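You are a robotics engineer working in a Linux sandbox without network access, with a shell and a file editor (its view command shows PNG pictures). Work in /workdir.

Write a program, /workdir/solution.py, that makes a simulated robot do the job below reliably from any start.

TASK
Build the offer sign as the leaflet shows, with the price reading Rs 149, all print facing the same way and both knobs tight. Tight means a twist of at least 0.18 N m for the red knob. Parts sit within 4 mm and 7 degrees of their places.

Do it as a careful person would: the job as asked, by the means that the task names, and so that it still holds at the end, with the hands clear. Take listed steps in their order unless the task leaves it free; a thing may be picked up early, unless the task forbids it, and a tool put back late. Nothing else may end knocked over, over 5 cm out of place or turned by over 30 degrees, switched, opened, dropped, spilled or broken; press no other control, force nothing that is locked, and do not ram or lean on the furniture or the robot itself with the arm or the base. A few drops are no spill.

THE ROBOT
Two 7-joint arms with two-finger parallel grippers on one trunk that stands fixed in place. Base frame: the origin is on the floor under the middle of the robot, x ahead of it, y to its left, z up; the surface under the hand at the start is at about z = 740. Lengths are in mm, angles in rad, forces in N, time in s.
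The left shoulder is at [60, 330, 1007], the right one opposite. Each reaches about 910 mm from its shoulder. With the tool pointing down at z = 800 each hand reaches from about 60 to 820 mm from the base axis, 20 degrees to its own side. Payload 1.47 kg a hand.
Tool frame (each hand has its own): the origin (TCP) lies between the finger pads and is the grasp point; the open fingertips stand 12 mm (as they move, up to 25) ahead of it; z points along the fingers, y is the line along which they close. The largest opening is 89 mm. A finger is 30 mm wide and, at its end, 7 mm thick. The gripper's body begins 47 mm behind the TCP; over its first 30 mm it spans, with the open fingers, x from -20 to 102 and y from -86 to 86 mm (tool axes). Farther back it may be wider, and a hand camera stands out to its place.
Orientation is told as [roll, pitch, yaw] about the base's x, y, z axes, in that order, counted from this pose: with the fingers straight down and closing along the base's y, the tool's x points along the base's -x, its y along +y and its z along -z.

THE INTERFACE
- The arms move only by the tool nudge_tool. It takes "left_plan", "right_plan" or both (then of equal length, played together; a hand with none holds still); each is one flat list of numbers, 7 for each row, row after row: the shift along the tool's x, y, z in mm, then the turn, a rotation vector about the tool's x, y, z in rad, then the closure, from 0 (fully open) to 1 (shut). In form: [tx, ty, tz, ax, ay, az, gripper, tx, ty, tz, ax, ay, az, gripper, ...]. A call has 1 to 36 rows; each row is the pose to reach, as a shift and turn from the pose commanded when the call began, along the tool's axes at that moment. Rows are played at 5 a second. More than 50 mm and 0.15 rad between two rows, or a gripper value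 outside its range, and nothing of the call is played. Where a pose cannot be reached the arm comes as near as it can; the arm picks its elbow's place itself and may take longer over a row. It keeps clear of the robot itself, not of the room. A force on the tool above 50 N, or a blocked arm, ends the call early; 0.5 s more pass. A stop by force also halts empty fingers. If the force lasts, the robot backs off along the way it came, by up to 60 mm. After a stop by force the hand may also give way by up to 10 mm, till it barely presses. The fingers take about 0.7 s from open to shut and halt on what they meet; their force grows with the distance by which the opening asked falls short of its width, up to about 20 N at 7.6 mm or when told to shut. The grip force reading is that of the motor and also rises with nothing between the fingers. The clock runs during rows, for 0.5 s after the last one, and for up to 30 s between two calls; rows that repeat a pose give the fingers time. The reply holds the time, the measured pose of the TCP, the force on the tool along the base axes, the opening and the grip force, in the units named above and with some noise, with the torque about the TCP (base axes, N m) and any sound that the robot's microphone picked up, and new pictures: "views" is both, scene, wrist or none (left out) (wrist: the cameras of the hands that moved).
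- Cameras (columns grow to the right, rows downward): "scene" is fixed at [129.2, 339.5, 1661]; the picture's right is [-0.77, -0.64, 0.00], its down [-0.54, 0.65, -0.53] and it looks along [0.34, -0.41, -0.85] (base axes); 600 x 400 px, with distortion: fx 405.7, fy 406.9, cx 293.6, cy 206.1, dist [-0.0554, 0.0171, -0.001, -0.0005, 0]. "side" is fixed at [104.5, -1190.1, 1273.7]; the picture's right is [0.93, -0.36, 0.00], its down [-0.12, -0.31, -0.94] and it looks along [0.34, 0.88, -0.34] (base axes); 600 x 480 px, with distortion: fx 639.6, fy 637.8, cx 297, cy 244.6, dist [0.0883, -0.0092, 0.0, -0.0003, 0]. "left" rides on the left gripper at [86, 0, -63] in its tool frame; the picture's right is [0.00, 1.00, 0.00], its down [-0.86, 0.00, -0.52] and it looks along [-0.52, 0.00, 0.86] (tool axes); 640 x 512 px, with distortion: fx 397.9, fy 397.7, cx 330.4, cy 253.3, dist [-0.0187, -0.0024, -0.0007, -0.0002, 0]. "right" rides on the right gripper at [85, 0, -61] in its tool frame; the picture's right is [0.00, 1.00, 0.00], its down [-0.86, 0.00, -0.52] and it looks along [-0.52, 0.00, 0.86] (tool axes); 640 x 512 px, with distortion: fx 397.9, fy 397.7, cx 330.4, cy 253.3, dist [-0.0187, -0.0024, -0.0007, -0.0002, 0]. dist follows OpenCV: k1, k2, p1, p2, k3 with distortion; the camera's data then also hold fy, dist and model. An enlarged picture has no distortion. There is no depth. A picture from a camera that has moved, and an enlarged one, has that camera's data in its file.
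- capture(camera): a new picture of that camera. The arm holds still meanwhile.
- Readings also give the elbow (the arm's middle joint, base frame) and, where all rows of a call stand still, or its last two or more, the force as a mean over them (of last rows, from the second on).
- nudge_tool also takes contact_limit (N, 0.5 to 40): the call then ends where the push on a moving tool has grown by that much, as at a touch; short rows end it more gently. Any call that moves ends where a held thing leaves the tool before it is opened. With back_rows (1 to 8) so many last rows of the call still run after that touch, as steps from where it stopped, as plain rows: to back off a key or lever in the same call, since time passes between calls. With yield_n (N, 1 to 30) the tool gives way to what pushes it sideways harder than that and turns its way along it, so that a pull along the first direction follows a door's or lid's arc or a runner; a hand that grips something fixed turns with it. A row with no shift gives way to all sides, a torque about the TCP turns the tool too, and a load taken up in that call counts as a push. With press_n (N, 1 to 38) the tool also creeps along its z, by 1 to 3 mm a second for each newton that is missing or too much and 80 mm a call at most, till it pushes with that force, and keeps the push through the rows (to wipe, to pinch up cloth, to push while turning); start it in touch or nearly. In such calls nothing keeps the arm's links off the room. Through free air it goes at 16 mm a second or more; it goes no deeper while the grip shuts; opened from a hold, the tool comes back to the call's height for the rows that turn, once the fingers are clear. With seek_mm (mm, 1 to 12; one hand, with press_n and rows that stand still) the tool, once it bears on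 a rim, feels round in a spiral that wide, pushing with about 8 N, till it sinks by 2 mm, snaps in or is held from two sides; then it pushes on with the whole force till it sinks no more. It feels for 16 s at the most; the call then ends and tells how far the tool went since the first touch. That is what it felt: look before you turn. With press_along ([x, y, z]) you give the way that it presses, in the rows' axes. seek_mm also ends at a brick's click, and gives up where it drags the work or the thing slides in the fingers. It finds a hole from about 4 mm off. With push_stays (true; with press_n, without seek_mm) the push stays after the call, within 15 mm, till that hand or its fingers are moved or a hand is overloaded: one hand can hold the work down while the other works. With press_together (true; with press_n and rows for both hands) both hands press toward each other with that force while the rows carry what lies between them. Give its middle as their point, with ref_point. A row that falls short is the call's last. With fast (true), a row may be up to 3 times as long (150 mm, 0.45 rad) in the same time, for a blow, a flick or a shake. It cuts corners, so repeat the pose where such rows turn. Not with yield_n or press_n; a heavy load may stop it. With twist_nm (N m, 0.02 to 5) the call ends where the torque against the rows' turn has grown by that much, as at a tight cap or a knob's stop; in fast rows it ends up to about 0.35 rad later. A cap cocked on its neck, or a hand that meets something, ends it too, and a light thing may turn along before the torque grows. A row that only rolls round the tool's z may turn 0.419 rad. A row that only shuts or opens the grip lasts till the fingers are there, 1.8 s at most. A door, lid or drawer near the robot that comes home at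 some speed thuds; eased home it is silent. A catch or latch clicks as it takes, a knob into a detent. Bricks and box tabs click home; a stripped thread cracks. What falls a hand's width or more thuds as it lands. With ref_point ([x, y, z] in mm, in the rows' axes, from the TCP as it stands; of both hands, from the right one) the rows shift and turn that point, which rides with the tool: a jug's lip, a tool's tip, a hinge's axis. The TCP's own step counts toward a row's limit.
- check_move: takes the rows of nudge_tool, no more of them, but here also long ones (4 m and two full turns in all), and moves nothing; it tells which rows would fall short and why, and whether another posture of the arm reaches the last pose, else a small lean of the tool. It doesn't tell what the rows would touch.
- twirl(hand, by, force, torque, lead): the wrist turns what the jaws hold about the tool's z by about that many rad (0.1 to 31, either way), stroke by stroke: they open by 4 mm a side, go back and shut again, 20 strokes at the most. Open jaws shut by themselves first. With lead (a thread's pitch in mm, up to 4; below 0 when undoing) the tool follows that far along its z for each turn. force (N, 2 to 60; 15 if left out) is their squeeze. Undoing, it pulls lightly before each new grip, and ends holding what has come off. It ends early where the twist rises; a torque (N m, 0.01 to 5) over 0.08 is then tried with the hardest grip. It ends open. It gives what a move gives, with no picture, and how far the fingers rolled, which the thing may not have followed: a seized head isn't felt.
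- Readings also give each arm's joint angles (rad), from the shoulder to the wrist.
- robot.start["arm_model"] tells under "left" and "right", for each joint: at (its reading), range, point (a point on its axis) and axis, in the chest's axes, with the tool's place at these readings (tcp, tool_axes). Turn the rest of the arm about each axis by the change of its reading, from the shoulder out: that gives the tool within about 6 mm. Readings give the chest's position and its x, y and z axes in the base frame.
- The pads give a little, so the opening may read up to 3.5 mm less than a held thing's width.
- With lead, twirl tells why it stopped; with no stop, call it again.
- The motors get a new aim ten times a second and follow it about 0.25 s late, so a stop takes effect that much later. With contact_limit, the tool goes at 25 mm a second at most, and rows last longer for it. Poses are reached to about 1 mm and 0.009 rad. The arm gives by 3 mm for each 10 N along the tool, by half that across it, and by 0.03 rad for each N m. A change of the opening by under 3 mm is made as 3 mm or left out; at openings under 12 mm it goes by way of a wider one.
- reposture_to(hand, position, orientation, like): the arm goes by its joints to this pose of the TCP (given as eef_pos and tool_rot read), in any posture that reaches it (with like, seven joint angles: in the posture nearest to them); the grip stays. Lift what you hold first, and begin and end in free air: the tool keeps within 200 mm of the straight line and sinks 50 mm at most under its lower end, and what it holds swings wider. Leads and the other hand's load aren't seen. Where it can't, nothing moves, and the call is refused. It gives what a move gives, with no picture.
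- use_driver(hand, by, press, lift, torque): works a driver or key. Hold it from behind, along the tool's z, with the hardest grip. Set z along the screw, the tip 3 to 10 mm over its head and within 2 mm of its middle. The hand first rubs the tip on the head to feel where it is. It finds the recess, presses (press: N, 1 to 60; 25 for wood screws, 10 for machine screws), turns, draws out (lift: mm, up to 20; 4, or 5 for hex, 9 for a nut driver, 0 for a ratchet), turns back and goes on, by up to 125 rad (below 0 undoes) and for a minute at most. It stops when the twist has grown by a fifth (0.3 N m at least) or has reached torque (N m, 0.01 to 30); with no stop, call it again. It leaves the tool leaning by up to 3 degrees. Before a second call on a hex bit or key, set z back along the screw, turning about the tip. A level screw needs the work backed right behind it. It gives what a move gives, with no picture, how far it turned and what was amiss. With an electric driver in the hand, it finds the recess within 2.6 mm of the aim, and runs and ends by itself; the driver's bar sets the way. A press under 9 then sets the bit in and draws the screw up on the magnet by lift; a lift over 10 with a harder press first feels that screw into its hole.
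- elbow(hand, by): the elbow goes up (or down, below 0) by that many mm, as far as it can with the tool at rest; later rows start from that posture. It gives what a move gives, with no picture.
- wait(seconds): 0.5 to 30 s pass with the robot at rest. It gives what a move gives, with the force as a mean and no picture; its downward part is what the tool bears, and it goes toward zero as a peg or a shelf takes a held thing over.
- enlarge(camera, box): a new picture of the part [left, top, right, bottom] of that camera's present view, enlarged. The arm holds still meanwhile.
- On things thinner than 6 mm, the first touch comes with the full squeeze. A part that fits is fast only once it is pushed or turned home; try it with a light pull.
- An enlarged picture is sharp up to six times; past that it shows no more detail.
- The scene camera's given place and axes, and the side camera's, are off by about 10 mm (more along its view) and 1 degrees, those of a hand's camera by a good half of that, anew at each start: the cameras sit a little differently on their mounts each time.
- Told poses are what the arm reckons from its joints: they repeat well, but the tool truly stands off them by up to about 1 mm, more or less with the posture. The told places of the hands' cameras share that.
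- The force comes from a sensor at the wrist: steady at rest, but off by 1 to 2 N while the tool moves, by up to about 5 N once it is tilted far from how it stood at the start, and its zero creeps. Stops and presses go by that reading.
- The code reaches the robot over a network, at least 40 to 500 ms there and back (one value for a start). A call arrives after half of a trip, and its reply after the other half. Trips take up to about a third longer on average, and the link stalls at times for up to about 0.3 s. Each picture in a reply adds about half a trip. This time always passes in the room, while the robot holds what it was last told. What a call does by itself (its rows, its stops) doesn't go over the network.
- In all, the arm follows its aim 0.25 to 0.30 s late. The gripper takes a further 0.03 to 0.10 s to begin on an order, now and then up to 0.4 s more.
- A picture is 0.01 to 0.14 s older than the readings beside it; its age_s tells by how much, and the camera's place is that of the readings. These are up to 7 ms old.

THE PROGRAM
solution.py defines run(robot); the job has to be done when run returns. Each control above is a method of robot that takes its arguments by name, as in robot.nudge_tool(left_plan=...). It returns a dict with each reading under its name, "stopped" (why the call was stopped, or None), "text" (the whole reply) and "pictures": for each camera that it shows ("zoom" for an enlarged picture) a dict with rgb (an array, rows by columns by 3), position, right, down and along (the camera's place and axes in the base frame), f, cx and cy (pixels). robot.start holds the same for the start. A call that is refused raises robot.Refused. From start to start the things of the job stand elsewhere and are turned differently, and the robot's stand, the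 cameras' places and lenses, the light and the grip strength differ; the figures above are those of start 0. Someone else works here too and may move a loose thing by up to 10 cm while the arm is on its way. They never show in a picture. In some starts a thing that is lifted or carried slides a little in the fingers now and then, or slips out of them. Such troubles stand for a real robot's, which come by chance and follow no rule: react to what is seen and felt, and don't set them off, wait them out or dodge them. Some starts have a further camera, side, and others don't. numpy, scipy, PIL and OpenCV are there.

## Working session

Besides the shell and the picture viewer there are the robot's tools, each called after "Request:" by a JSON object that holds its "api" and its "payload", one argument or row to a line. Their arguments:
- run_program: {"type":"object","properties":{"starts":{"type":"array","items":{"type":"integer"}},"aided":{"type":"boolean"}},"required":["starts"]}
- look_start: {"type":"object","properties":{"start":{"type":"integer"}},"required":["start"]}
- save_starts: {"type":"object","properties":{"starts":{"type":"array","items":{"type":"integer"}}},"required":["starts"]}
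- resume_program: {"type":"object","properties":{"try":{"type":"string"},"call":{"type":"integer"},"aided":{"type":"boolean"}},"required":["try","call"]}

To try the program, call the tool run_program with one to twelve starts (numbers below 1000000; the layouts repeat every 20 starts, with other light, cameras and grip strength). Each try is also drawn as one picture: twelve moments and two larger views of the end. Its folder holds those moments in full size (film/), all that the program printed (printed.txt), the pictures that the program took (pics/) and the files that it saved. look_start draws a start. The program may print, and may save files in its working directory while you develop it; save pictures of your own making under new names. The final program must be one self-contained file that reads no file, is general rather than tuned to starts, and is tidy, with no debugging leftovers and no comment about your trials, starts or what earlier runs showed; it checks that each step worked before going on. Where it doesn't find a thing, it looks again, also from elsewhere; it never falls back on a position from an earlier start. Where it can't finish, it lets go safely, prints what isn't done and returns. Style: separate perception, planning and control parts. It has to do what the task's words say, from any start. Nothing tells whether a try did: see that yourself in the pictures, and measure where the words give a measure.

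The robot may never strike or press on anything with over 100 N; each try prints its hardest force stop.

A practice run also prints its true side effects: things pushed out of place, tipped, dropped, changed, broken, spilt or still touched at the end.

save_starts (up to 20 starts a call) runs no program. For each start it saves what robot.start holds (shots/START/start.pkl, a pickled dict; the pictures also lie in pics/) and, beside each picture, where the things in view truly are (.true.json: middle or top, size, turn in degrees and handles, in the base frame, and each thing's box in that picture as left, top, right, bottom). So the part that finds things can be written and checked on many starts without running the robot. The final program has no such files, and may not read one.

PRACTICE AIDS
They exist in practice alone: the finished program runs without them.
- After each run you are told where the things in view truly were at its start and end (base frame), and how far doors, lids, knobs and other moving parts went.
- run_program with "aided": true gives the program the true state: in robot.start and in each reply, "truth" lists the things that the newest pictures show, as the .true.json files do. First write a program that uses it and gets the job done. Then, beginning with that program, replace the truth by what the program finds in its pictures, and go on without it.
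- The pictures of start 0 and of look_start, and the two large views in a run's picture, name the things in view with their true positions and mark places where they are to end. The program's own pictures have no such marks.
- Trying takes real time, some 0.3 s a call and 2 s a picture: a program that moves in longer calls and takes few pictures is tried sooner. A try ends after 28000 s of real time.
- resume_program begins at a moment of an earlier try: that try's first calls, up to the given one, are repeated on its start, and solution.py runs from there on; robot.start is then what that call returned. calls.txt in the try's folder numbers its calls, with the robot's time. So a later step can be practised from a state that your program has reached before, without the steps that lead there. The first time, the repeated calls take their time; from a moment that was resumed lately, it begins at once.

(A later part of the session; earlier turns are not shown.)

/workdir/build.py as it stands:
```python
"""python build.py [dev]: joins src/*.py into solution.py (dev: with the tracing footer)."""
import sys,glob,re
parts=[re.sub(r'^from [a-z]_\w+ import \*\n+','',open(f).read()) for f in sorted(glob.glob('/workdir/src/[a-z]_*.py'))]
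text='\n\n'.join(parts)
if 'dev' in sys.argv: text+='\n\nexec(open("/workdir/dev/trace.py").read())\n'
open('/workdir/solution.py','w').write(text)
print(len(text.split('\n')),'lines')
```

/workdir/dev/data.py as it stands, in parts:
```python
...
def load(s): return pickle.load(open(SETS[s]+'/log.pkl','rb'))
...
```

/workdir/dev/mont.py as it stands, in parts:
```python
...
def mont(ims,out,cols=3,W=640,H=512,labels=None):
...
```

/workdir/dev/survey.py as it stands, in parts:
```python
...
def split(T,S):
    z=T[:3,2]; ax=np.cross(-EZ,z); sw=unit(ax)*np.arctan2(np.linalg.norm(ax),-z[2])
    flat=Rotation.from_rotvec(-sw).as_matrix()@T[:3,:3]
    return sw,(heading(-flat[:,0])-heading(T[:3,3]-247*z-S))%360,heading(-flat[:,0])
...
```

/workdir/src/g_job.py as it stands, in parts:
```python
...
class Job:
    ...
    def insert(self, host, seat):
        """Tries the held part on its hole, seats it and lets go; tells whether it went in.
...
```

Request:
{"api": "run_program", "payload": {
  "starts": [180,181,182,183,184,185,186,187,188,189,190,191]
}}

```text
start 180: the program ran to its end; ended at 1493 s after 778 calls; force stops 0; side effects: none; picture: runs/047_start180/film.png
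truly, at the start (base frame, mm): sign foot middle [439.0, -47.0, 757.0], turned -147.0 degrees; sign post middle [369.0, 179.0, 824.0], turned -88.0 degrees; sign post middle [439.0, 182.0, 824.0], turned -88.0 degrees; red price rail middle [536.0, 315.0, 761.0], turned -170.0 degrees; rupee price block middle [426.0, -318.0, 781.0], turned -89.0 degrees; one price block middle [499.0, -242.0, 781.0], turned -89.0 degrees; four price block middle [502.0, -386.0, 781.0], turned -89.0 degrees; nine price block middle [424.0, -243.0, 781.0], turned -89.0 degrees; black top rail middle [436.0, 252.0, 768.0], turned 2.0 degrees; offer poster middle [573.0, -313.0, 781.0], turned -89.0 degrees; red knob middle [368.0, -276.0, 754.0], turned 91.0 degrees; red knob middle [369.0, -356.0, 754.0], turned 91.0 degrees; sign frame tray middle [435.0, 257.0, 754.0], turned -88.0 degrees; five price block middle [501.0, -314.0, 781.0], turned -89.0 degrees; seven price block middle [427.0, -390.0, 781.0], turned -89.0 degrees; price block tray middle [466.0, -314.0, 752.0], turned -89.0 degrees
truly, at the end (base frame, mm): sign foot middle [439.0, -47.0, 757.0], turned -147.0 degrees; sign post middle [523.0, 8.0, 830.0], turned -150.0 degrees; sign post middle [355.0, -101.0, 830.0], turned -151.0 degrees; red price rail middle [439.0, -47.0, 815.0], turned -147.0 degrees; rupee price block middle [488.0, -15.0, 846.0], turned -145.0 degrees; one price block middle [455.0, -37.0, 846.0], turned -145.0 degrees; four price block middle [422.0, -58.0, 846.0], turned -145.0 degrees; nine price block middle [387.0, -81.0, 846.0], turned -145.0 degrees; black top rail middle [438.0, -47.0, 900.0], turned -147.0 degrees; offer poster middle [439.0, -47.0, 932.0], turned -147.0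 degrees; red knob middle [523.0, 8.0, 905.0], turned 98.0 degrees; red knob middle [355.0, -101.0, 905.0], turned 89.0 degrees; seven price block middle [426.0, -390.0, 781.0], turned -89.0 degrees; five price block middle [499.0, -314.0, 781.0], turned -89.0 degrees; price block tray middle [464.0, -314.0, 752.0], turned -89.0 degrees; sign frame tray middle [435.0, 257.0, 754.0], turned -88.0 degrees
The sign is built.

start 181: the program ran to its end; ended at 1342 s after 724 calls; force stops 0; side effects: none; picture: runs/047_start181/film.png
truly, at the start (base frame, mm): sign foot middle [686.0, -22.0, 757.0], turned -130.0 degrees; sign post middle [567.0, 193.0, 824.0], turned -91.0 degrees; sign post middle [637.0, 192.0, 824.0], turned -91.0 degrees; red price rail middle [659.0, 340.0, 763.0], turned 13.0 degrees; rupee price block middle [628.0, -305.0, 781.0], turned -91.0 degrees; one price block middle [704.0, -231.0, 781.0], turned -91.0 degrees; four price block middle [702.0, -375.0, 781.0], turned -91.0 degrees; nine price block middle [629.0, -230.0, 781.0], turned -91.0 degrees; black top rail middle [637.0, 262.0, 768.0], turned -1.0 degrees; offer poster middle [775.0, -305.0, 781.0], turned -91.0 degrees; red knob middle [572.0, -261.0, 754.0], turned 89.0 degrees; red knob middle [570.0, -341.0, 754.0], turned 89.0 degrees; seven price block middle [627.0, -377.0, 781.0], turned -91.0 degrees; five price block middle [703.0, -303.0, 781.0], turned -91.0 degrees; price block tray middle [668.0, -303.0, 752.0], turned -91.0 degrees; sign frame tray middle [638.0, 267.0, 754.0], turned -91.0 degrees
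truly, at the end (base frame, mm): sign foot middle [555.0, -6.0, 757.0], turned -91.0 degrees; sign post middle [553.0, -106.0, 830.0], turned -95.0 degrees; sign post middle [556.0, 94.0, 830.0], turned 177.0 degrees; red price rail middle [555.0, -6.0, 815.0], turned -91.0 degrees; rupee price block middle [555.0, 54.0, 846.0], turned -88.0 degrees; one price block middle [555.0, 13.0, 846.0], turned -89.0 degrees; four price block middle [554.0, -25.0, 846.0], turned -88.0 degrees; nine price block middle [554.0, -68.0, 846.0], turned -88.0 degrees; black top rail middle [555.0, -6.0, 900.0], turned -90.0 degrees; offer poster middle [555.0, -6.0, 932.0], turned -90.0 degrees; red knob middle [556.0, 94.0, 905.0], turned 157.0 degrees; red knob middle [553.0, -106.0, 905.0], turned 149.0 degrees; seven price block middle [596.0, -377.0, 781.0], turned -91.0 degrees
The sign is built.

start 182: the program ran to its end; ended at 964 s after 527 calls; force stops 0; side effects: none; picture: runs/047_start182/film.png
truly, at the start (base frame, mm): sign foot middle [587.0, 49.0, 757.0], turned -87.0 degrees; sign post middle [500.0, 297.0, 824.0], turned -93.0 degrees; sign post middle [570.0, 294.0, 824.0], turned -93.0 degrees; red price rail middle [462.0, 291.0, 759.0], turned -94.0 degrees; rupee price block middle [502.0, -212.0, 781.0], turned -93.0 degrees; one price block middle [581.0, -141.0, 781.0], turned -93.0 degrees; four price block middle [596.0, -313.0, 779.0], turned 177.0 degrees; nine price block middle [506.0, -137.0, 781.0], turned -93.0 degrees; black top rail middle [689.0, 245.0, 764.0], turned -88.0 degrees; offer poster middle [651.0, -217.0, 781.0], turned -93.0 degrees; red knob middle [448.0, -166.0, 754.0], turned 87.0 degrees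; red knob middle [443.0, -246.0, 754.0], turned 87.0 degrees; seven price block middle [498.0, -284.0, 781.0], turned -93.0 degrees; five price block middle [577.0, -213.0, 781.0], turned -93.0 degrees; price block tray middle [542.0, -211.0, 752.0], turned -93.0 degrees; sign frame tray middle [574.0, 369.0, 754.0], turned -93.0 degrees
truly, at the end (base frame, mm): sign foot middle [572.0, 77.0, 757.0], turned -56.0 degrees; sign post middle [629.0, -5.0, 830.0], turned -146.0 degrees; sign post middle [516.0, 160.0, 830.0], turned -146.0 degrees; red price rail middle [572.0, 77.0, 815.0], turned -56.0 degrees; rupee price block middle [538.0, 126.0, 846.0], turned -53.0 degrees; one price block middle [562.0, 92.0, 846.0], turned -53.0 degrees; four price block middle [583.0, 61.0, 846.0], turned -52.0 degrees; nine price block middle [608.0, 25.0, 846.0], turned -53.0 degrees; black top rail middle [802.0, 266.0, 753.0], turned 86.0 degrees; offer poster middle [651.0, -217.0, 781.0], turned -93.0 degrees; red knob middle [448.0, -166.0, 754.0], turned 87.0 degrees; red knob middle [443.0, -246.0, 754.0], turned 87.0 degrees; seven price block middle [498.0, -284.0, 781.0], turned -93.0 degrees; sign frame tray middle [542.0, 368.0, 754.0], turned -98.0 degrees
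Stopped, as the top rail can't be grasped. Not done: fit the top rail, fit the knob, tighten the knob, fit the knob, tighten the knob, fit the poster, check the sign.

start 183: the program ran to its end; ended at 1256 s after 674 calls; force stops 0; side effects: none; picture: runs/047_start183/film.png
truly, at the start (base frame, mm): sign foot middle [552.0, -61.0, 757.0], turned -13.0 degrees; sign post middle [414.0, 249.0, 824.0], turned -110.0 degrees; sign post middle [480.0, 225.0, 824.0], turned -110.0 degrees; red price rail middle [528.0, 356.0, 763.0], turned -20.0 degrees; rupee price block middle [475.0, -268.0, 781.0], turned -90.0 degrees; one price block middle [550.0, -193.0, 781.0], turned -90.0 degrees; four price block middle [550.0, -337.0, 781.0], turned -90.0 degrees; nine price block middle [475.0, -193.0, 781.0], turned -90.0 degrees; black top rail middle [482.0, 273.0, 768.0], turned 164.0 degrees; offer poster middle [622.0, -265.0, 781.0], turned -90.0 degrees; red knob middle [418.0, -225.0, 754.0], turned 90.0 degrees; red knob middle [418.0, -305.0, 754.0], turned 90.0 degrees; five price block middle [550.0, -265.0, 781.0], turned -90.0 degrees; seven price block middle [475.0, -340.0, 781.0], turned -90.0 degrees; price block tray middle [515.0, -265.0, 752.0], turned -90.0 degrees; sign frame tray middle [506.0, 295.0, 754.0], turned -110.0 degrees
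truly, at the end (base frame, mm): sign foot middle [502.0, -47.0, 757.0], turned -13.0 degrees; sign post middle [599.0, -70.0, 830.0], turned 73.0 degrees; sign post middle [405.0, -24.0, 830.0], turned -107.0 degrees; red price rail middle [502.0, -47.0, 815.0], turned -13.0 degrees; rupee price block middle [444.0, -34.0, 846.0], turned -11.0 degrees; one price block middle [484.0, -43.0, 846.0], turned -11.0 degrees; four price block middle [521.0, -51.0, 846.0], turned -11.0 degrees; nine price block middle [563.0, -61.0, 846.0], turned -11.0 degrees; black top rail middle [502.0, -47.0, 900.0], turned 167.0 degrees; offer poster middle [503.0, -47.0, 932.0], turned -13.0 degrees; red knob middle [599.0, -70.0, 905.0], turned 55.0 degrees; red knob middle [405.0, -24.0, 905.0], turned 52.0 degrees; seven price block middle [475.0, -340.0, 781.0], turned -90.0 degrees; sign frame tray middle [506.0, 295.0, 754.0], turned -110.0 degrees; five price block middle [549.0, -265.0, 781.0], turned -90.0 degrees; price block tray middle [514.0, -265.0, 752.0], turned -90.0 degrees
The sign is built.

start 184: the program ran to its end; ended at 1238 s after 693 calls; force stops 0; side effects: none; picture: runs/047_start184/film.png
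truly, at the start (base frame, mm): sign foot middle [610.0, -8.0, 757.0], turned 174.0 degrees; sign post middle [508.0, 265.0, 824.0], turned -91.0 degrees; sign post middle [578.0, 264.0, 824.0], turned -91.0 degrees; red price rail middle [543.0, 396.0, 763.0], turned 176.0 degrees; rupee price block middle [517.0, -221.0, 781.0], turned -86.0 degrees; one price block middle [587.0, -142.0, 781.0], turned -86.0 degrees; four price block middle [596.0, -286.0, 781.0], turned -86.0 degrees; nine price block middle [512.0, -147.0, 781.0], turned -86.0 degrees; black top rail middle [553.0, 469.0, 753.0], turned -5.0 degrees; offer poster middle [664.0, -209.0, 781.0], turned -86.0 degrees; red knob middle [458.0, -182.0, 754.0], turned 94.0 degrees; red knob middle [463.0, -262.0, 754.0], turned 94.0 degrees; seven price block middle [522.0, -293.0, 781.0], turned -86.0 degrees; five price block middle [592.0, -214.0, 781.0], turned -86.0 degrees; price block tray middle [557.0, -216.0, 752.0], turned -86.0 degrees
truly, at the end (base frame, mm): sign foot middle [548.0, 2.0, 757.0], turned 175.0 degrees; sign post middle [448.0, 11.0, 830.0], turned -99.0 degrees; sign post middle [647.0, -8.0, 830.0], turned 171.0 degrees; red price rail middle [548.0, 1.0, 815.0], turned 175.0 degrees; rupee price block middle [607.0, -4.0, 846.0], turned 178.0 degrees; one price block middle [566.0, 0.0, 846.0], turned 177.0 degrees; four price block middle [528.0, 3.0, 846.0], turned 177.0 degrees; nine price block middle [486.0, 7.0, 846.0], turned 178.0 degrees; black top rail middle [548.0, 1.0, 900.0], turned -5.0 degrees; offer poster middle [549.0, 3.0, 932.0], turned 175.0 degrees; red knob middle [448.0, 11.0, 905.0], turned 63.0 degrees; red knob middle [647.0, -8.0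, 905.0], turned 59.0 degrees; seven price block middle [520.0, -294.0, 781.0], turned -86.0 degrees; sign frame tray middle [579.0, 339.0, 754.0], turned -91.0 degrees
The sign is built.

start 185: the program ran to its end; ended at 1298 s after 716 calls; force stops 0; side effects: none; picture: runs/047_start185/film.png
truly, at the start (base frame, mm): sign foot middle [416.0, -34.0, 757.0], turned 86.0 degrees; sign post middle [363.0, 196.0, 824.0], turned -103.0 degrees; sign post middle [431.0, 181.0, 824.0], turned -103.0 degrees; red price rail middle [508.0, 295.0, 763.0], turned 168.0 degrees; rupee price block middle [451.0, -309.0, 781.0], turned -96.0 degrees; one price block middle [534.0, -243.0, 781.0], turned -96.0 degrees; four price block middle [495.0, -484.0, 750.0], turned 158.0 degrees; nine price block middle [459.0, -235.0, 781.0], turned -96.0 degrees; black top rail middle [447.0, 249.0, 768.0], turned -13.0 degrees; offer poster middle [599.0, -323.0, 781.0], turned -96.0 degrees; red knob middle [399.0, -260.0, 754.0], turned 84.0 degrees; red knob middle [390.0, -339.0, 754.0], turned 84.0 degrees; five price block middle [526.0, -315.0, 781.0], turned -96.0 degrees; seven price block middle [443.0, -381.0, 781.0], turned -96.0 degrees; price block tray middle [491.0, -311.0, 752.0], turned -96.0 degrees; sign frame tray middle [448.0, 254.0, 754.0], turned -103.0 degrees
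truly, at the end (base frame, mm): sign foot middle [416.0, -34.0, 757.0], turned 86.0 degrees; sign post middle [423.0, 66.0, 830.0], turned -98.0 degrees; sign post middle [409.0, -134.0, 830.0], turned -97.0 degrees; red price rail middle [415.0, -34.0, 815.0], turned 86.0 degrees; rupee price block middle [412.0, -93.0, 846.0], turned 85.0 degrees; one price block middle [415.0, -52.0, 846.0], turned 87.0 degrees; four price block middle [417.0, -15.0, 846.0], turned 88.0 degrees; nine price block middle [420.0, 27.0, 846.0], turned 86.0 degrees; black top rail middle [416.0, -34.0, 900.0], turned -94.0 degrees; offer poster middle [416.0, -33.0, 932.0], turned 86.0 degrees; red knob middle [409.0, -134.0, 905.0], turned 142.0 degrees; red knob middle [423.0, 66.0, 905.0], turned 149.0 degrees; seven price block middle [444.0, -381.0, 781.0], turned -97.0 degrees; five price block middle [527.0, -315.0, 781.0], turned -97.0 degrees; price block tray middle [492.0, -311.0, 752.0], turned -97.0 degrees; sign frame tray middle [448.0, 254.0, 754.0], turned -103.0 degrees
The sign is built.

start 186: the program ran to its end; ended at 1450 s after 779 calls; force stops 0; side effects: none; picture: runs/047_start186/film.png
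truly, at the start (base frame, mm): sign foot middle [674.0, -15.0, 757.0], turned 175.0 degrees; sign post middle [605.0, 220.0, 824.0], turned -92.0 degrees; sign post middle [675.0, 217.0, 824.0], turned -92.0 degrees; red price rail middle [660.0, 383.0, 762.0], turned -171.0 degrees; rupee price block middle [614.0, -256.0, 781.0], turned -96.0 degrees; one price block middle [696.0, -188.0, 781.0], turned -96.0 degrees; four price block middle [746.0, -425.0, 750.0], turned 141.0 degrees; nine price block middle [622.0, -181.0, 781.0], turned -96.0 degrees; black top rail middle [523.0, 189.0, 758.0], turned 104.0 degrees; offer poster middle [761.0, -267.0, 781.0], turned -96.0 degrees; red knob middle [562.0, -207.0, 754.0], turned 84.0 degrees; red knob middle [554.0, -287.0, 754.0], turned 84.0 degrees; seven price block middle [607.0, -327.0, 781.0], turned -96.0 degrees; five price block middle [689.0, -260.0, 781.0], turned -96.0 degrees; price block tray middle [654.0, -257.0, 752.0], turned -96.0 degrees
truly, at the end (base frame, mm): sign foot middle [605.0, -10.0, 757.0], turned 179.0 degrees; sign post middle [705.0, -12.0, 830.0], turned -94.0 degrees; sign post middle [505.0, -8.0, 830.0], turned 175.0 degrees; red price rail middle [605.0, -10.0, 815.0], turned 179.0 degrees; rupee price block middle [665.0, -11.0, 846.0], turned -179.0 degrees; one price block middle [623.0, -11.0, 846.0], turned -179.0 degrees; four price block middle [586.0, -10.0, 846.0], turned -178.0 degrees; nine price block middle [543.0, -9.0, 846.0], turned -179.0 degrees; black top rail middle [605.0, -10.0, 900.0], turned 180.0 degrees; offer poster middle [605.0, -10.0, 932.0], turned 179.0 degrees; red knob middle [505.0, -8.0, 905.0], turned 54.0 degrees; red knob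 middle [705.0, -12.0, 905.0], turned 69.0 degrees; seven price block middle [606.0, -327.0, 781.0], turned -96.0 degrees
The sign is built.

start 187: the program ran to its end; ended at 1331 s after 708 calls; force stops 0; side effects: none; picture: runs/047_start187/film.png
truly, at the start (base frame, mm): sign foot middle [593.0, -29.0, 757.0], turned -13.0 degrees; sign post middle [478.0, 223.0, 824.0], turned -94.0 degrees; sign post middle [548.0, 219.0, 824.0], turned -94.0 degrees; red price rail middle [550.0, 414.0, 754.0], turned 176.0 degrees; rupee price block middle [536.0, -265.0, 781.0], turned -100.0 degrees; one price block middle [623.0, -204.0, 781.0], turned -100.0 degrees; four price block middle [598.0, -346.0, 781.0], turned -100.0 degrees; nine price block middle [549.0, -191.0, 781.0], turned -100.0 degrees; black top rail middle [553.0, 288.0, 768.0], turned -4.0 degrees; offer poster middle [682.0, -288.0, 781.0], turned -100.0 degrees; red knob middle [488.0, -213.0, 754.0], turned 80.0 degrees; red knob middle [474.0, -292.0, 754.0], turned 80.0 degrees; seven price block middle [524.0, -336.0, 781.0], turned -100.0 degrees; five price block middle [611.0, -275.0, 781.0], turned -100.0 degrees; price block tray middle [576.0, -269.0, 752.0], turned -100.0 degrees; sign frame tray middle [553.0, 293.0, 754.0], turned -94.0 degrees
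truly, at the end (base frame, mm): sign foot middle [540.0, -4.0, 757.0], turned -4.0 degrees; sign post middle [640.0, -11.0, 830.0], turned 82.0 degrees; sign post middle [441.0, 4.0, 830.0], turned -97.0 degrees; red price rail middle [540.0, -4.0, 815.0], turned -4.0 degrees; rupee price block middle [482.0, 0.0, 846.0], turned -3.0 degrees; one price block middle [523.0, -3.0, 846.0], turned -2.0 degrees; four price block middle [560.0, -5.0, 846.0], turned -2.0 degrees; nine price block middle [602.0, -9.0, 846.0], turned -2.0 degrees; black top rail middle [540.0, -3.0, 900.0], turned -4.0 degrees; offer poster middle [540.0, -3.0, 932.0], turned -4.0 degrees; red knob middle [640.0, -11.0, 905.0], turned 51.0 degrees; red knob middle [441.0, 4.0, 905.0], turned 50.0 degrees; seven price block middle [523.0, -336.0, 781.0], turned -100.0 degrees; sign frame tray middle [553.0, 293.0, 754.0], turned -94.0 degrees
The sign is built.

start 188: the program ran to its end; ended at 1391 s after 784 calls; force stops 0; side effects: none; picture: runs/047_start188/film.png
truly, at the start (base frame, mm): sign foot middle [533.0, 43.0, 757.0], turned -17.0 degrees; sign post middle [445.0, 270.0, 824.0], turned -90.0 degrees; sign post middle [515.0, 270.0, 824.0], turned -90.0 degrees; red price rail middle [451.0, 425.0, 763.0], turned -155.0 degrees; rupee price block middle [477.0, -211.0, 781.0], turned -87.0 degrees; one price block middle [549.0, -133.0, 781.0], turned -87.0 degrees; four price block middle [612.0, -335.0, 773.0], turned -18.0 degrees; nine price block middle [474.0, -137.0, 781.0], turned -87.0 degrees; black top rail middle [515.0, 340.0, 768.0], turned 0.0 degrees; offer poster middle [624.0, -202.0, 781.0], turned -87.0 degrees; red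 knob middle [418.0, -171.0, 754.0], turned 93.0 degrees; red knob middle [422.0, -251.0, 754.0], turned 93.0 degrees; seven price block middle [480.0, -283.0, 781.0], turned -87.0 degrees; five price block middle [552.0, -205.0, 781.0], turned -87.0 degrees; price block tray middle [517.0, -207.0, 752.0], turned -87.0 degrees; sign frame tray middle [515.0, 345.0, 754.0], turned -90.0 degrees
truly, at the end (base frame, mm): sign foot middle [509.0, 42.0, 757.0], turned -24.0 degrees; sign post middle [601.0, 1.0, 830.0], turned 62.0 degrees; sign post middle [418.0, 82.0, 830.0], turned -118.0 degrees; red price rail middle [509.0, 42.0, 815.0], turned -24.0 degrees; rupee price block middle [456.0, 66.0, 846.0], turned -22.0 degrees; one price block middle [493.0, 49.0, 846.0], turned -22.0 degrees; four price block middle [528.0, 33.0, 846.0], turned -22.0 degrees; nine price block middle [566.0, 16.0, 846.0], turned -22.0 degrees; black top rail middle [510.0, 41.0, 900.0], turned -24.0 degrees; offer poster middle [509.0, 40.0, 932.0], turned -24.0 degrees; red knob middle [600.0, 1.0, 905.0], turned 39.0 degrees; red knob middle [418.0, 82.0, 905.0], turned 41.0 degrees; seven price block middle [479.0, -283.0, 781.0], turned -88.0 degrees; sign frame tray middle [515.0, 344.0, 754.0], turned -90.0 degrees
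The sign is built.

start 189: the program ran to its end; ended at 1291 s after 694 calls; force stops 0; side effects: none; picture: runs/047_start189/film.png
truly, at the start (base frame, mm): sign foot middle [486.0, -98.0, 757.0], turned 155.0 degrees; sign post middle [462.0, 116.0, 824.0], turned -79.0 degrees; sign post middle [530.0, 129.0, 824.0], turned -79.0 degrees; red price rail middle [518.0, 257.0, 763.0], turned 7.0 degrees; rupee price block middle [470.0, -368.0, 781.0], turned -94.0 degrees; one price block middle [551.0, -299.0, 781.0], turned -94.0 degrees; four price block middle [540.0, -443.0, 781.0], turned -94.0 degrees; nine price block middle [476.0, -294.0, 781.0], turned -94.0 degrees; black top rail middle [517.0, 198.0, 768.0], turned 11.0 degrees; offer poster middle [617.0, -377.0, 781.0], turned -94.0 degrees; red knob middle [417.0, -321.0, 754.0], turned 86.0 degrees; red knob middle [410.0, -401.0, 754.0], turned 86.0 degrees; sign frame tray middle [516.0, 203.0, 754.0], turned -79.0 degrees; five price block middle [545.0, -371.0, 781.0], turned -94.0 degrees; seven price block middle [465.0, -440.0, 781.0], turned -94.0 degrees; price block tray middle [510.0, -369.0, 752.0], turned -94.0 degrees
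truly, at the end (base frame, mm): sign foot middle [476.0, -67.0, 757.0], turned 171.0 degrees; sign post middle [575.0, -83.0, 830.0], turned -102.0 degrees; sign post middle [377.0, -52.0, 830.0], turned -103.0 degrees; red price rail middle [476.0, -67.0, 815.0], turned 171.0 degrees; rupee price block middle [534.0, -76.0, 846.0], turned 174.0 degrees; one price block middle [494.0, -70.0, 846.0], turned 174.0 degrees; four price block middle [457.0, -64.0, 846.0], turned 174.0 degrees; nine price block middle [415.0, -58.0, 846.0], turned 173.0 degrees; black top rail middle [476.0, -67.0, 900.0], turned -8.0 degrees; offer poster middle [476.0, -67.0, 932.0], turned 172.0 degrees; red knob middle [377.0, -52.0, 905.0], turned 55.0 degrees; red knob middle [575.0, -82.0, 905.0], turned 57.0 degrees; seven price block middle [464.0, -440.0, 781.0], turned -95.0 degrees; five price block middle [545.0, -371.0, 781.0], turned -95.0 degrees; price block tray middle [510.0, -368.0, 752.0], turned -95.0 degrees
The sign is built.

start 190: the program ran to its end; ended at 1505 s after 725 calls; force stops 0; side effects: none; picture: runs/047_start190/film.png
truly, at the start (base frame, mm): sign foot middle [509.0, -53.0, 757.0], turned 33.0 degrees; sign post middle [386.0, 163.0, 824.0], turned -90.0 degrees; sign post middle [456.0, 162.0, 824.0], turned -90.0 degrees; red price rail middle [443.0, 344.0, 761.0], turned -3.0 degrees; rupee price block middle [443.0, -311.0, 781.0], turned -91.0 degrees; one price block middle [520.0, -238.0, 781.0], turned -91.0 degrees; four price block middle [552.0, -473.0, 750.0], turned -163.0 degrees; nine price block middle [445.0, -236.0, 781.0], turned -91.0 degrees; black top rail middle [427.0, 258.0, 768.0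], turned 179.0 degrees; offer poster middle [590.0, -311.0, 781.0], turned -91.0 degrees; red knob middle [387.0, -267.0, 754.0], turned 89.0 degrees; red knob middle [385.0, -347.0, 754.0], turned 89.0 degrees; seven price block middle [442.0, -383.0, 781.0], turned -91.0 degrees; five price block middle [518.0, -310.0, 781.0], turned -91.0 degrees; price block tray middle [483.0, -309.0, 752.0], turned -91.0 degrees; sign frame tray middle [457.0, 237.0, 754.0], turned -90.0 degrees
truly, at the end (base frame, mm): sign foot middle [509.0, -53.0, 757.0], turned 33.0 degrees; sign post middle [593.0, 1.0, 830.0], turned -150.0 degrees; sign post middle [425.0, -107.0, 830.0], turned -61.0 degrees; red price rail middle [509.0, -53.0, 815.0], turned 33.0 degrees; rupee price block middle [459.0, -86.0, 846.0], turned 35.0 degrees; one price block middle [494.0, -64.0, 846.0], turned 35.0 degrees; four price block middle [526.0, -43.0, 846.0], turned 35.0 degrees; nine price block middle [562.0, -19.0, 846.0], turned 35.0 degrees; black top rail middle [510.0, -53.0, 900.0], turned -147.0 degrees; offer poster middle [510.0, -53.0, 932.0], turned 34.0 degrees; red knob middle [426.0, -107.0, 905.0], turned 100.0 degrees; red knob middle [593.0, 1.0, 905.0], turned 99.0 degrees; seven price block middle [441.0, -383.0, 781.0], turned -91.0 degrees; five price block middle [518.0, -310.0, 781.0], turned -91.0 degrees; price block tray middle [483.0, -309.0, 752.0], turned -91.0 degrees; sign frame tray middle [456.0, 238.0, 754.0], turned -90.0 degrees
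The sign is built.

start 191: the program ran to its end; ended at 1310 s after 723 calls; force stops 0; side effects: none; picture: runs/047_start191/film.png
truly, at the start (base frame, mm): sign foot middle [532.0, 82.0, 757.0], turned -16.0 degrees; sign post middle [426.0, 347.0, 824.0], turned -106.0 degrees; sign post middle [493.0, 328.0, 824.0], turned -106.0 degrees; red price rail middle [583.0, 475.0, 763.0], turned -178.0 degrees; rupee price block middle [491.0, -157.0, 781.0], turned -97.0 degrees; one price block middle [575.0, -92.0, 781.0], turned -97.0 degrees; four price block middle [557.0, -235.0, 781.0], turned -97.0 degrees; nine price block middle [501.0, -82.0, 781.0], turned -97.0 degrees; black top rail middle [512.0, 395.0, 768.0], turned -16.0 degrees; offer poster middle [638.0, -172.0, 781.0], turned -97.0 degrees; red knob middle [440.0, -107.0, 754.0], turned 83.0 degrees; red knob middle [430.0, -186.0, 754.0], turned 83.0 degrees; seven price block middle [482.0, -228.0, 781.0], turned -97.0 degrees; five price block middle [566.0, -163.0, 781.0], turned -97.0 degrees; price block tray middle [531.0, -159.0, 752.0], turned -97.0 degrees; sign frame tray middle [513.0, 400.0, 754.0], turned -106.0 degrees
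truly, at the end (base frame, mm): sign foot middle [514.0, 80.0, 757.0], turned -22.0 degrees; sign post middle [422.0, 118.0, 830.0], turned -115.0 degrees; sign post middle [607.0, 43.0, 830.0], turned 64.0 degrees; red price rail middle [514.0, 80.0, 815.0], turned -22.0 degrees; rupee price block middle [459.0, 103.0, 846.0], turned -19.0 degrees; one price block middle [497.0, 87.0, 846.0], turned -19.0 degrees; four price block middle [532.0, 73.0, 846.0], turned -20.0 degrees; nine price block middle [572.0, 58.0, 846.0], turned -20.0 degrees; black top rail middle [514.0, 81.0, 900.0], turned -22.0 degrees; offer poster middle [513.0, 82.0, 932.0], turned -22.0 degrees; red knob middle [607.0, 43.0, 905.0], turned 41.0 degrees; red knob middle [422.0, 118.0, 905.0], turned 41.0 degrees; sign frame tray middle [513.0, 400.0, 754.0], turned -106.0 degrees; seven price block middle [480.0, -228.0, 781.0], turned -97.0 degrees
The sign is built.
```

```bash
cd /workdir; cp solution.py dev/fallback_047.py; ls runs/047_start182/pics | grep png | wc -l; ls runs/047_start182/pics | grep png | tail -42 | tr '\n' ' '; sed -n '380,470p' runs/047_start182/calls.txt | awk '{printf "%s %s %s | ", $1,$2,$4}'
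```

```text
109
351_right.png 354_right.png 358_left.png 361_left.png 371_left.png 378_left.png 383_left.png 387_left.png 396_left.png 401_left.png 407_left.png 416_left.png 421_left.png 427_left.png 436_left.png 441_left.png 449_left.png 453_left.png 456_left.png 461_left.png 464_left.png 467_left.png 476_left.png 481_left.png 487_left.png 491_left.png 497_left.png 502_left.png 508_left.png 512_left.png 518_left.png 523_left.png 529_left.png 533_left.png 539_left.png 543_left.png 550_left.png 554_left.png 560_left.png 564_left.png 571_left.png 575_left.png 380 656.0 nudge_tool | 381 660.4 nudge_tool | 382 661.5 wait | 383 661.7 capture | 384 664.0 nudge_tool | 385 667.1 nudge_tool | 386 668.2 wait | 387 670.1 nudge_tool | 388 672.0 nudge_tool | 389 673.1 wait | 390 674.5 nudge_tool | 391 675.6 wait | 392 675.8 capture | 393 682.2 nudge_tool | 394 685.3 nudge_tool | 395 686.4 wait | 396 686.6 capture | 397 688.1 nudge_tool | 398 689.9 nudge_tool | 399 691.0 nudge_tool | 400 692.6 nudge_tool | 401 694.0 nudge_tool | 402 696.3 nudge_tool | 403 697.5 wait | 404 697.6 capture | 405 702.2 nudge_tool | 406 705.5 nudge_tool | 407 706.6 wait | 408 706.8 capture | 409 709.5 nudge_tool | 410 710.7 wait | 411 710.9 capture | 412 715.4 nudge_tool | 413 719.5 nudge_tool | 414 720.6 wait | 415 720.8 capture | 416 730.0 nudge_tool | 417 731.2 wait | 418 731.4 capture | 419 733.9 nudge_tool | 420 735.1 wait | 421 735.3 capture | 422 737.7 nudge_tool | 423 740.8 nudge_tool | 424 742.0 wait | 425 743.5 nudge_tool | 426 745.2 nudge_tool | 427 746.8 nudge_tool | 428 749.6 nudge_tool | 429 750.8 wait | 430 751.0 capture | 431 755.6 nudge_tool | 432 758.9 nudge_tool | 433 760.0 wait | 434 760.2 capture | 435 766.5 wait | 436 767.4 nudge_tool | 437 768.7 nudge_tool | 438 771.1 nudge_tool | 439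 772.3 wait | 440 772.4 capture | 441 776.9 nudge_tool | 442 781.0 nudge_tool | 443 782.2 wait | 444 782.3 capture | 445 788.3 wait | 446 789.2 nudge_tool | 447 790.5 nudge_tool | 448 792.4 nudge_tool | 449 793.5 wait | 450 793.7 capture | 451 798.2 nudge_tool | 452 802.3 nudge_tool | 453 803.5 wait | 454 803.6 capture | 455 809.1 wait | 456 810.0 nudge_tool | 457 811.3 nudge_tool | 458 813.7 nudge_tool | 459 814.9 wait | 460 815.0 capture | 461 819.5 nudge_tool | 462 822.9 nudge_tool | 463 824.0 wait | 464 824.2 capture | 465 830.0 wait | 466 830.9 nudge_tool | 467 832.2 nudge_tool | 468 834.7 nudge_tool | 469 835.8 wait | 470 836.0 capture | 
```

View /workdir/runs/047_start182/film.png

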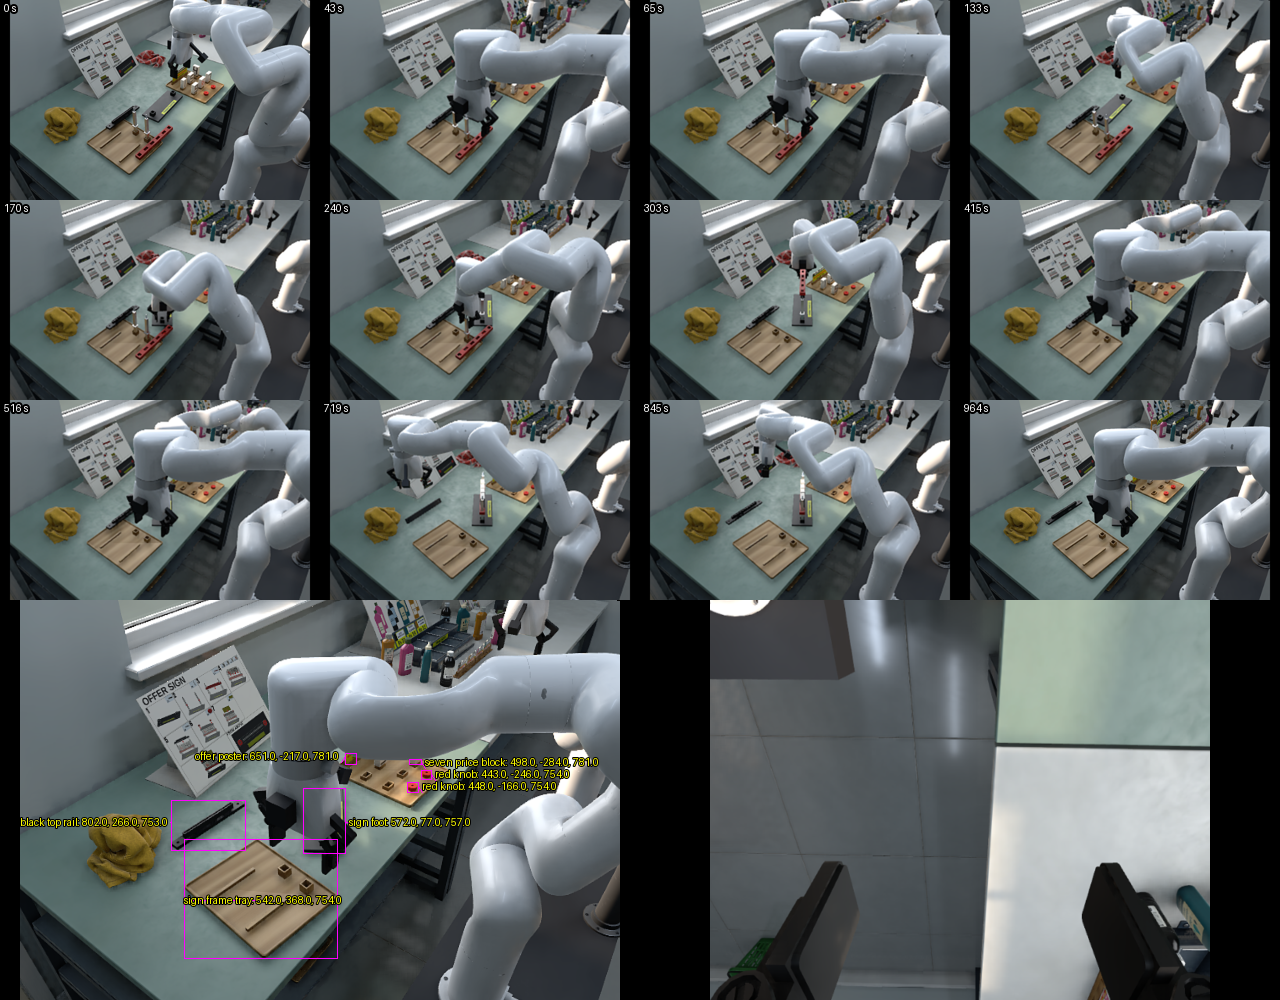

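```bash
cd /workdir && cat dev/mont.py; python - <<'E'
import sys,cv2; sys.path.insert(0,'dev')
from mont import mont
n='358 361 371 378 383 387 396 401 407 416 421 427 436 441 449 453 456 461 464 467'.split()
mont([cv2.imread('runs/047_start182/pics/%s_left.png'%a) for a in n],'/tmp/m.png',5,380,304,labels=n)
E
sed -n '325,380p' runs/047_start182/calls.txt | awk '{printf "%s %s %s | ", $1,$2,$4}'; cat runs/047_start182/pics/361_left.json | head -c 600
```

```text
import sys,pickle,numpy as np
from PIL import Image,ImageDraw
def mont(ims,out,cols=3,W=640,H=512,labels=None):
    rows=(len(ims)+cols-1)//cols
    M=Image.new('RGB',(W*cols,H*rows))
    for i,im in enumerate(ims):
        if not isinstance(im,Image.Image): im=Image.fromarray(np.ascontiguousarray(im))
        im=im.copy(); im.thumbnail((W,H))
        if labels: ImageDraw.Draw(im).text((3,3),str(labels[i]),fill=(255,255,0))
        M.paste(im,((i%cols)*W,(i//cols)*H))
    M.save(out)
def pic(e): return list(e[2]['pictures'].values())[0]
if __name__=='__main__':
    L=pickle.load(open(sys.argv[1],'rb')); tags=sys.argv[2].split(',')
    idx=[i for i,e in enumerate(L) if e[0] in tags]
    rot=len(sys.argv)>4
    mont([pic(L[i])['rgb'][::-1,::-1] if rot else pic(L[i])['rgb'] for i in idx],sys.argv[3],labels=idx)
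325 551.0 nudge_tool | 326 552.9 nudge_tool | 327 554.1 wait | 328 555.4 nudge_tool | 329 556.6 wait | 330 556.7 capture | 331 558.6 nudge_tool | 332 560.3 wait | 333 561.6 nudge_tool | 334 562.7 nudge_tool | 335 564.9 nudge_tool | 336 566.0 wait | 337 566.2 capture | 338 570.7 nudge_tool | 339 574.0 nudge_tool | 340 575.1 wait | 341 575.3 capture | 342 584.6 nudge_tool | 343 586.7 nudge_tool | 344 587.9 wait | 345 588.0 capture | 346 590.2 nudge_tool | 347 593.3 nudge_tool | 348 594.4 wait | 349 595.7 nudge_tool | 350 597.4 nudge_tool | 351 599.0 nudge_tool | 352 601.5 nudge_tool | 353 602.7 wait | 354 602.9 capture | 355 607.4 nudge_tool | 356 610.7 nudge_tool | 357 611.8 wait | 358 612.0 capture | 359 616.8 wait | 360 617.7 nudge_tool | 361 619.0 nudge_tool | 362 622.7 nudge_tool | 363 623.8 wait | 364 624.0 capture | 365 626.0 nudge_tool | 366 629.0 nudge_tool | 367 630.2 wait | 368 631.5 nudge_tool | 369 633.2 nudge_tool | 370 634.7 nudge_tool | 371 636.8 nudge_tool | 372 638.0 wait | 373 638.2 capture | 374 642.7 nudge_tool | 375 646.6 nudge_tool | 376 647.8 wait | 377 647.9 capture | 378 653.8 wait | 379 654.7 nudge_tool | 380 656.0 nudge_tool | {"position": [689.7, 122.0, 895.5], "right": [-0.9993, -0.0328, -0.0198], "down": [-0.0381, 0.799, 0.6002], "along": [-0.0039, 0.6005, -0.7997], "f": 397.9, "cx": 330.4, "cy": 253.3, "fy": 397.7, "dist": [-0.0187, -0.0024, -0.0007, -0.0002, 0], "model": "radial", "age_s": 0.016}
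```

View /tmp/m.png

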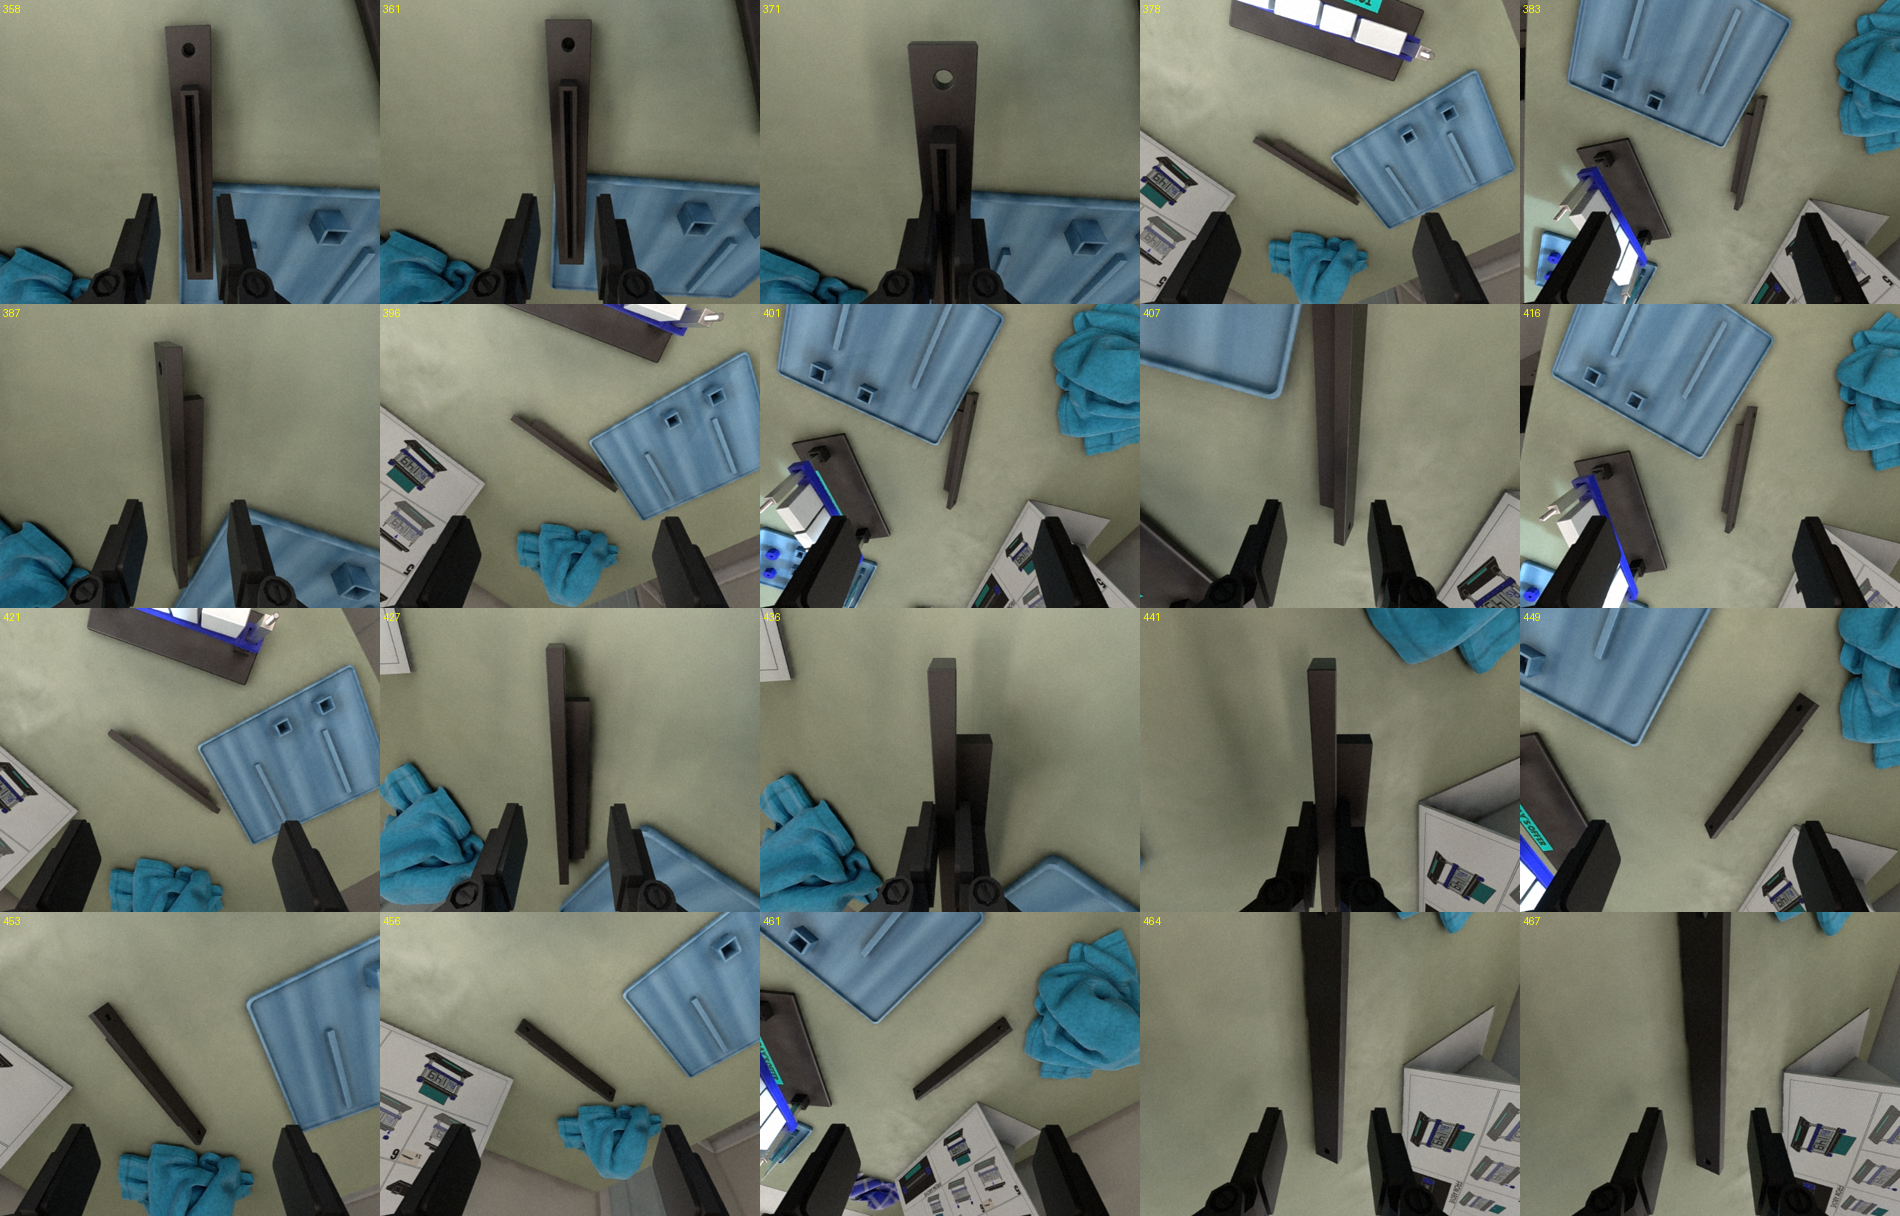

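```bash
cd /workdir && cat dev/slips.py | head -30; python dev/slips.py 2>&1 | tail -45 | cut -c1-150
```

```text
import re,glob,sys,collections
tot=collections.Counter()
for d in sorted(glob.glob('/workdir/runs/0[2-9]*')):
    if int(d.split('/')[-1][:3])<int(sys.argv[1]): continue
    try: L=open(d+'/trace.txt').read().split('\n')
    except FileNotFoundError: continue
    if 'survey' not in L[0]: continue
    held=None; ev=[]; tot['runs']+=1
    for l in L:
        m=re.search(r' pick (.+?)@',l)
        if m: cand=m.group(1); held=None
        if re.search(r'= set_fingers 0 ->',l) and 'cand' in dir(): held=cand; tot['picks']+=1
        elif '= set_fingers' in l or 'confirm' in l: held=None
        m=re.search(r'follow (.+?) s([\d.]+) .* d \[(.*?)\] \[(.*?)\]',l)
        if m and m.group(1)==held:
            dd=[float(x) for x in m.group(3).split()]; r=[float(x) for x in m.group(4).split()]
            if max(map(abs,dd))>2.5 or abs(r[1])>4: ev.append('%s %s s%s x%.0f z%.0f r%.0f'%(l.split()[0],held,m.group(2),dd[0],dd[2],r[1]))
        if re.search('slipped|left the tool|leaves the tool|no longer',l) and '>>' not in l: ev.append(l.split()[0]+' OUT '+str(held))
    if ev: print(d.split('/')[-1],' | '.join(ev[:6])); tot['with']+=1
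print(tot)
Traceback (most recent call last):
  File "/workdir/dev/slips.py", line 4, in <module>
    if int(d.split('/')[-1][:3])<int(sys.argv[1]): continue
                                     ~~~~~~~~^^^
IndexError: list index out of range
```

```bash
cd /workdir && python dev/slips.py 36 2>&1 | tail -45 | cut -c1-170
```

```text
036_start85 249 price rail s0.80 x0 z3 r-4 | 342 Rs s0.81 x0 z6 r0 | 606 9 s0.66 x3 z-4 r-13 | 614 9 s0.60 x-1 z10 r13
036_start91 502 4 s0.60 x1 z-7 r-7 | 601 4 s0.54 x0 z3 r6
036_start95 832 OUT top rail
036_start96 539 9 s0.75 x1 z-4 r-2
041_start100 360 Rs s0.86 x0 z6 r-0
041_start104 335 Rs s0.87 x-1 z5 r2
041_start107 223 post s0.82 x-0 z4 r1
041_start108 516 4 s0.86 x0 z5 r1 | 562 9 s0.83 x-1 z5 r3
041_start109 549 top rail s0.73 x1 z-3 r-2
041_start110 318 Rs s0.77 x0 z5 r0 | 381 1 s0.55 x5 z-4 r2 | 461 1 s0.50 x0 z3 r-2 | 488 1 s0.68 x-5 z4 r-2
041_start112 493 4 s0.73 x-2 z5 r2 | 547 9 s0.72 x0 z3 r-0 | 1325 OUT poster
041_start119 286 post s0.43 x3 z11 r5 | 294 post s0.58 x-1 z8 r-1 | 303 post s0.66 x1 z5 r-2 | 312 post s0.71 x0 z6 r-1 | 569 price rail s0.74 x1 z4 r-6 | 804 9 s0.76 x-1
042_start110 293 Rs s1.00 x0 z6 r-0
042_start123 251 OUT post | 468 1 s0.95 x-0 z4 r1
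042_start125 497 9 s0.98 x0 z5 r-0 | 576 OUT top rail
042_start131 449 4 s0.94 x0 z5 r0 | 491 9 s0.89 x0 z4 r0
042_start136 224 post s0.89 x0 z3 r1
042_start137 239 OUT post | 525 4 s0.91 x0 z4 r1
043_start141 691 top rail s0.76 x0 z3 r-0
043_start147 253 price rail s0.61 x0 z-3 r0
043_start149 242 OUT post | 878 1 s0.91 x0 z3 r-0 | 1046 top rail s0.45 x0 z3 r-0
044_start162 216 OUT post | 886 9 s0.96 x0 z4 r0
044_start169 300 price rail s0.84 x1 z3 r-4 | 650 top rail s0.66 x0 z-3 r-0
044_start171 483 4 s0.90 x0 z4 r-0 | 525 9 s0.78 x-0 z3 r1
044_start176 521 block s0.50 x0 z5 r1
044_start178 522 1 s0.48 x-0 z7 r1 | 661 4 s0.86 x0 z3 r0
044_start179 484 9 s1.00 x-0 z3 r1
Counter({'picks': 770, 'runs': 58, 'with': 27})
```

```bash
cd /workdir && python build.py dev; for n in 436 441 464 467; do python -c "
import json;d=json.load(open('runs/047_start182/pics/${n}_left.json'));print($n,d['position'],d['right'],d['along'])"; done
```

```text
2393 lines
436 [713.2, 118.9, 868.7] [-0.8691, -0.2329, -0.4364] [0.2294, 0.592, -0.7726]
441 [774.1, 388.3, 893.0] [0.9394, -0.0902, 0.3306] [0.2334, -0.5382, -0.8099]
464 [723.7, 359.8, 882.2] [0.8178, -0.0578, 0.5725] [0.4514, -0.5525, -0.7007]
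467 [723.8, 358.6, 871.7] [0.7939, -0.0629, 0.6048] [0.4825, -0.5404, -0.6893]
```

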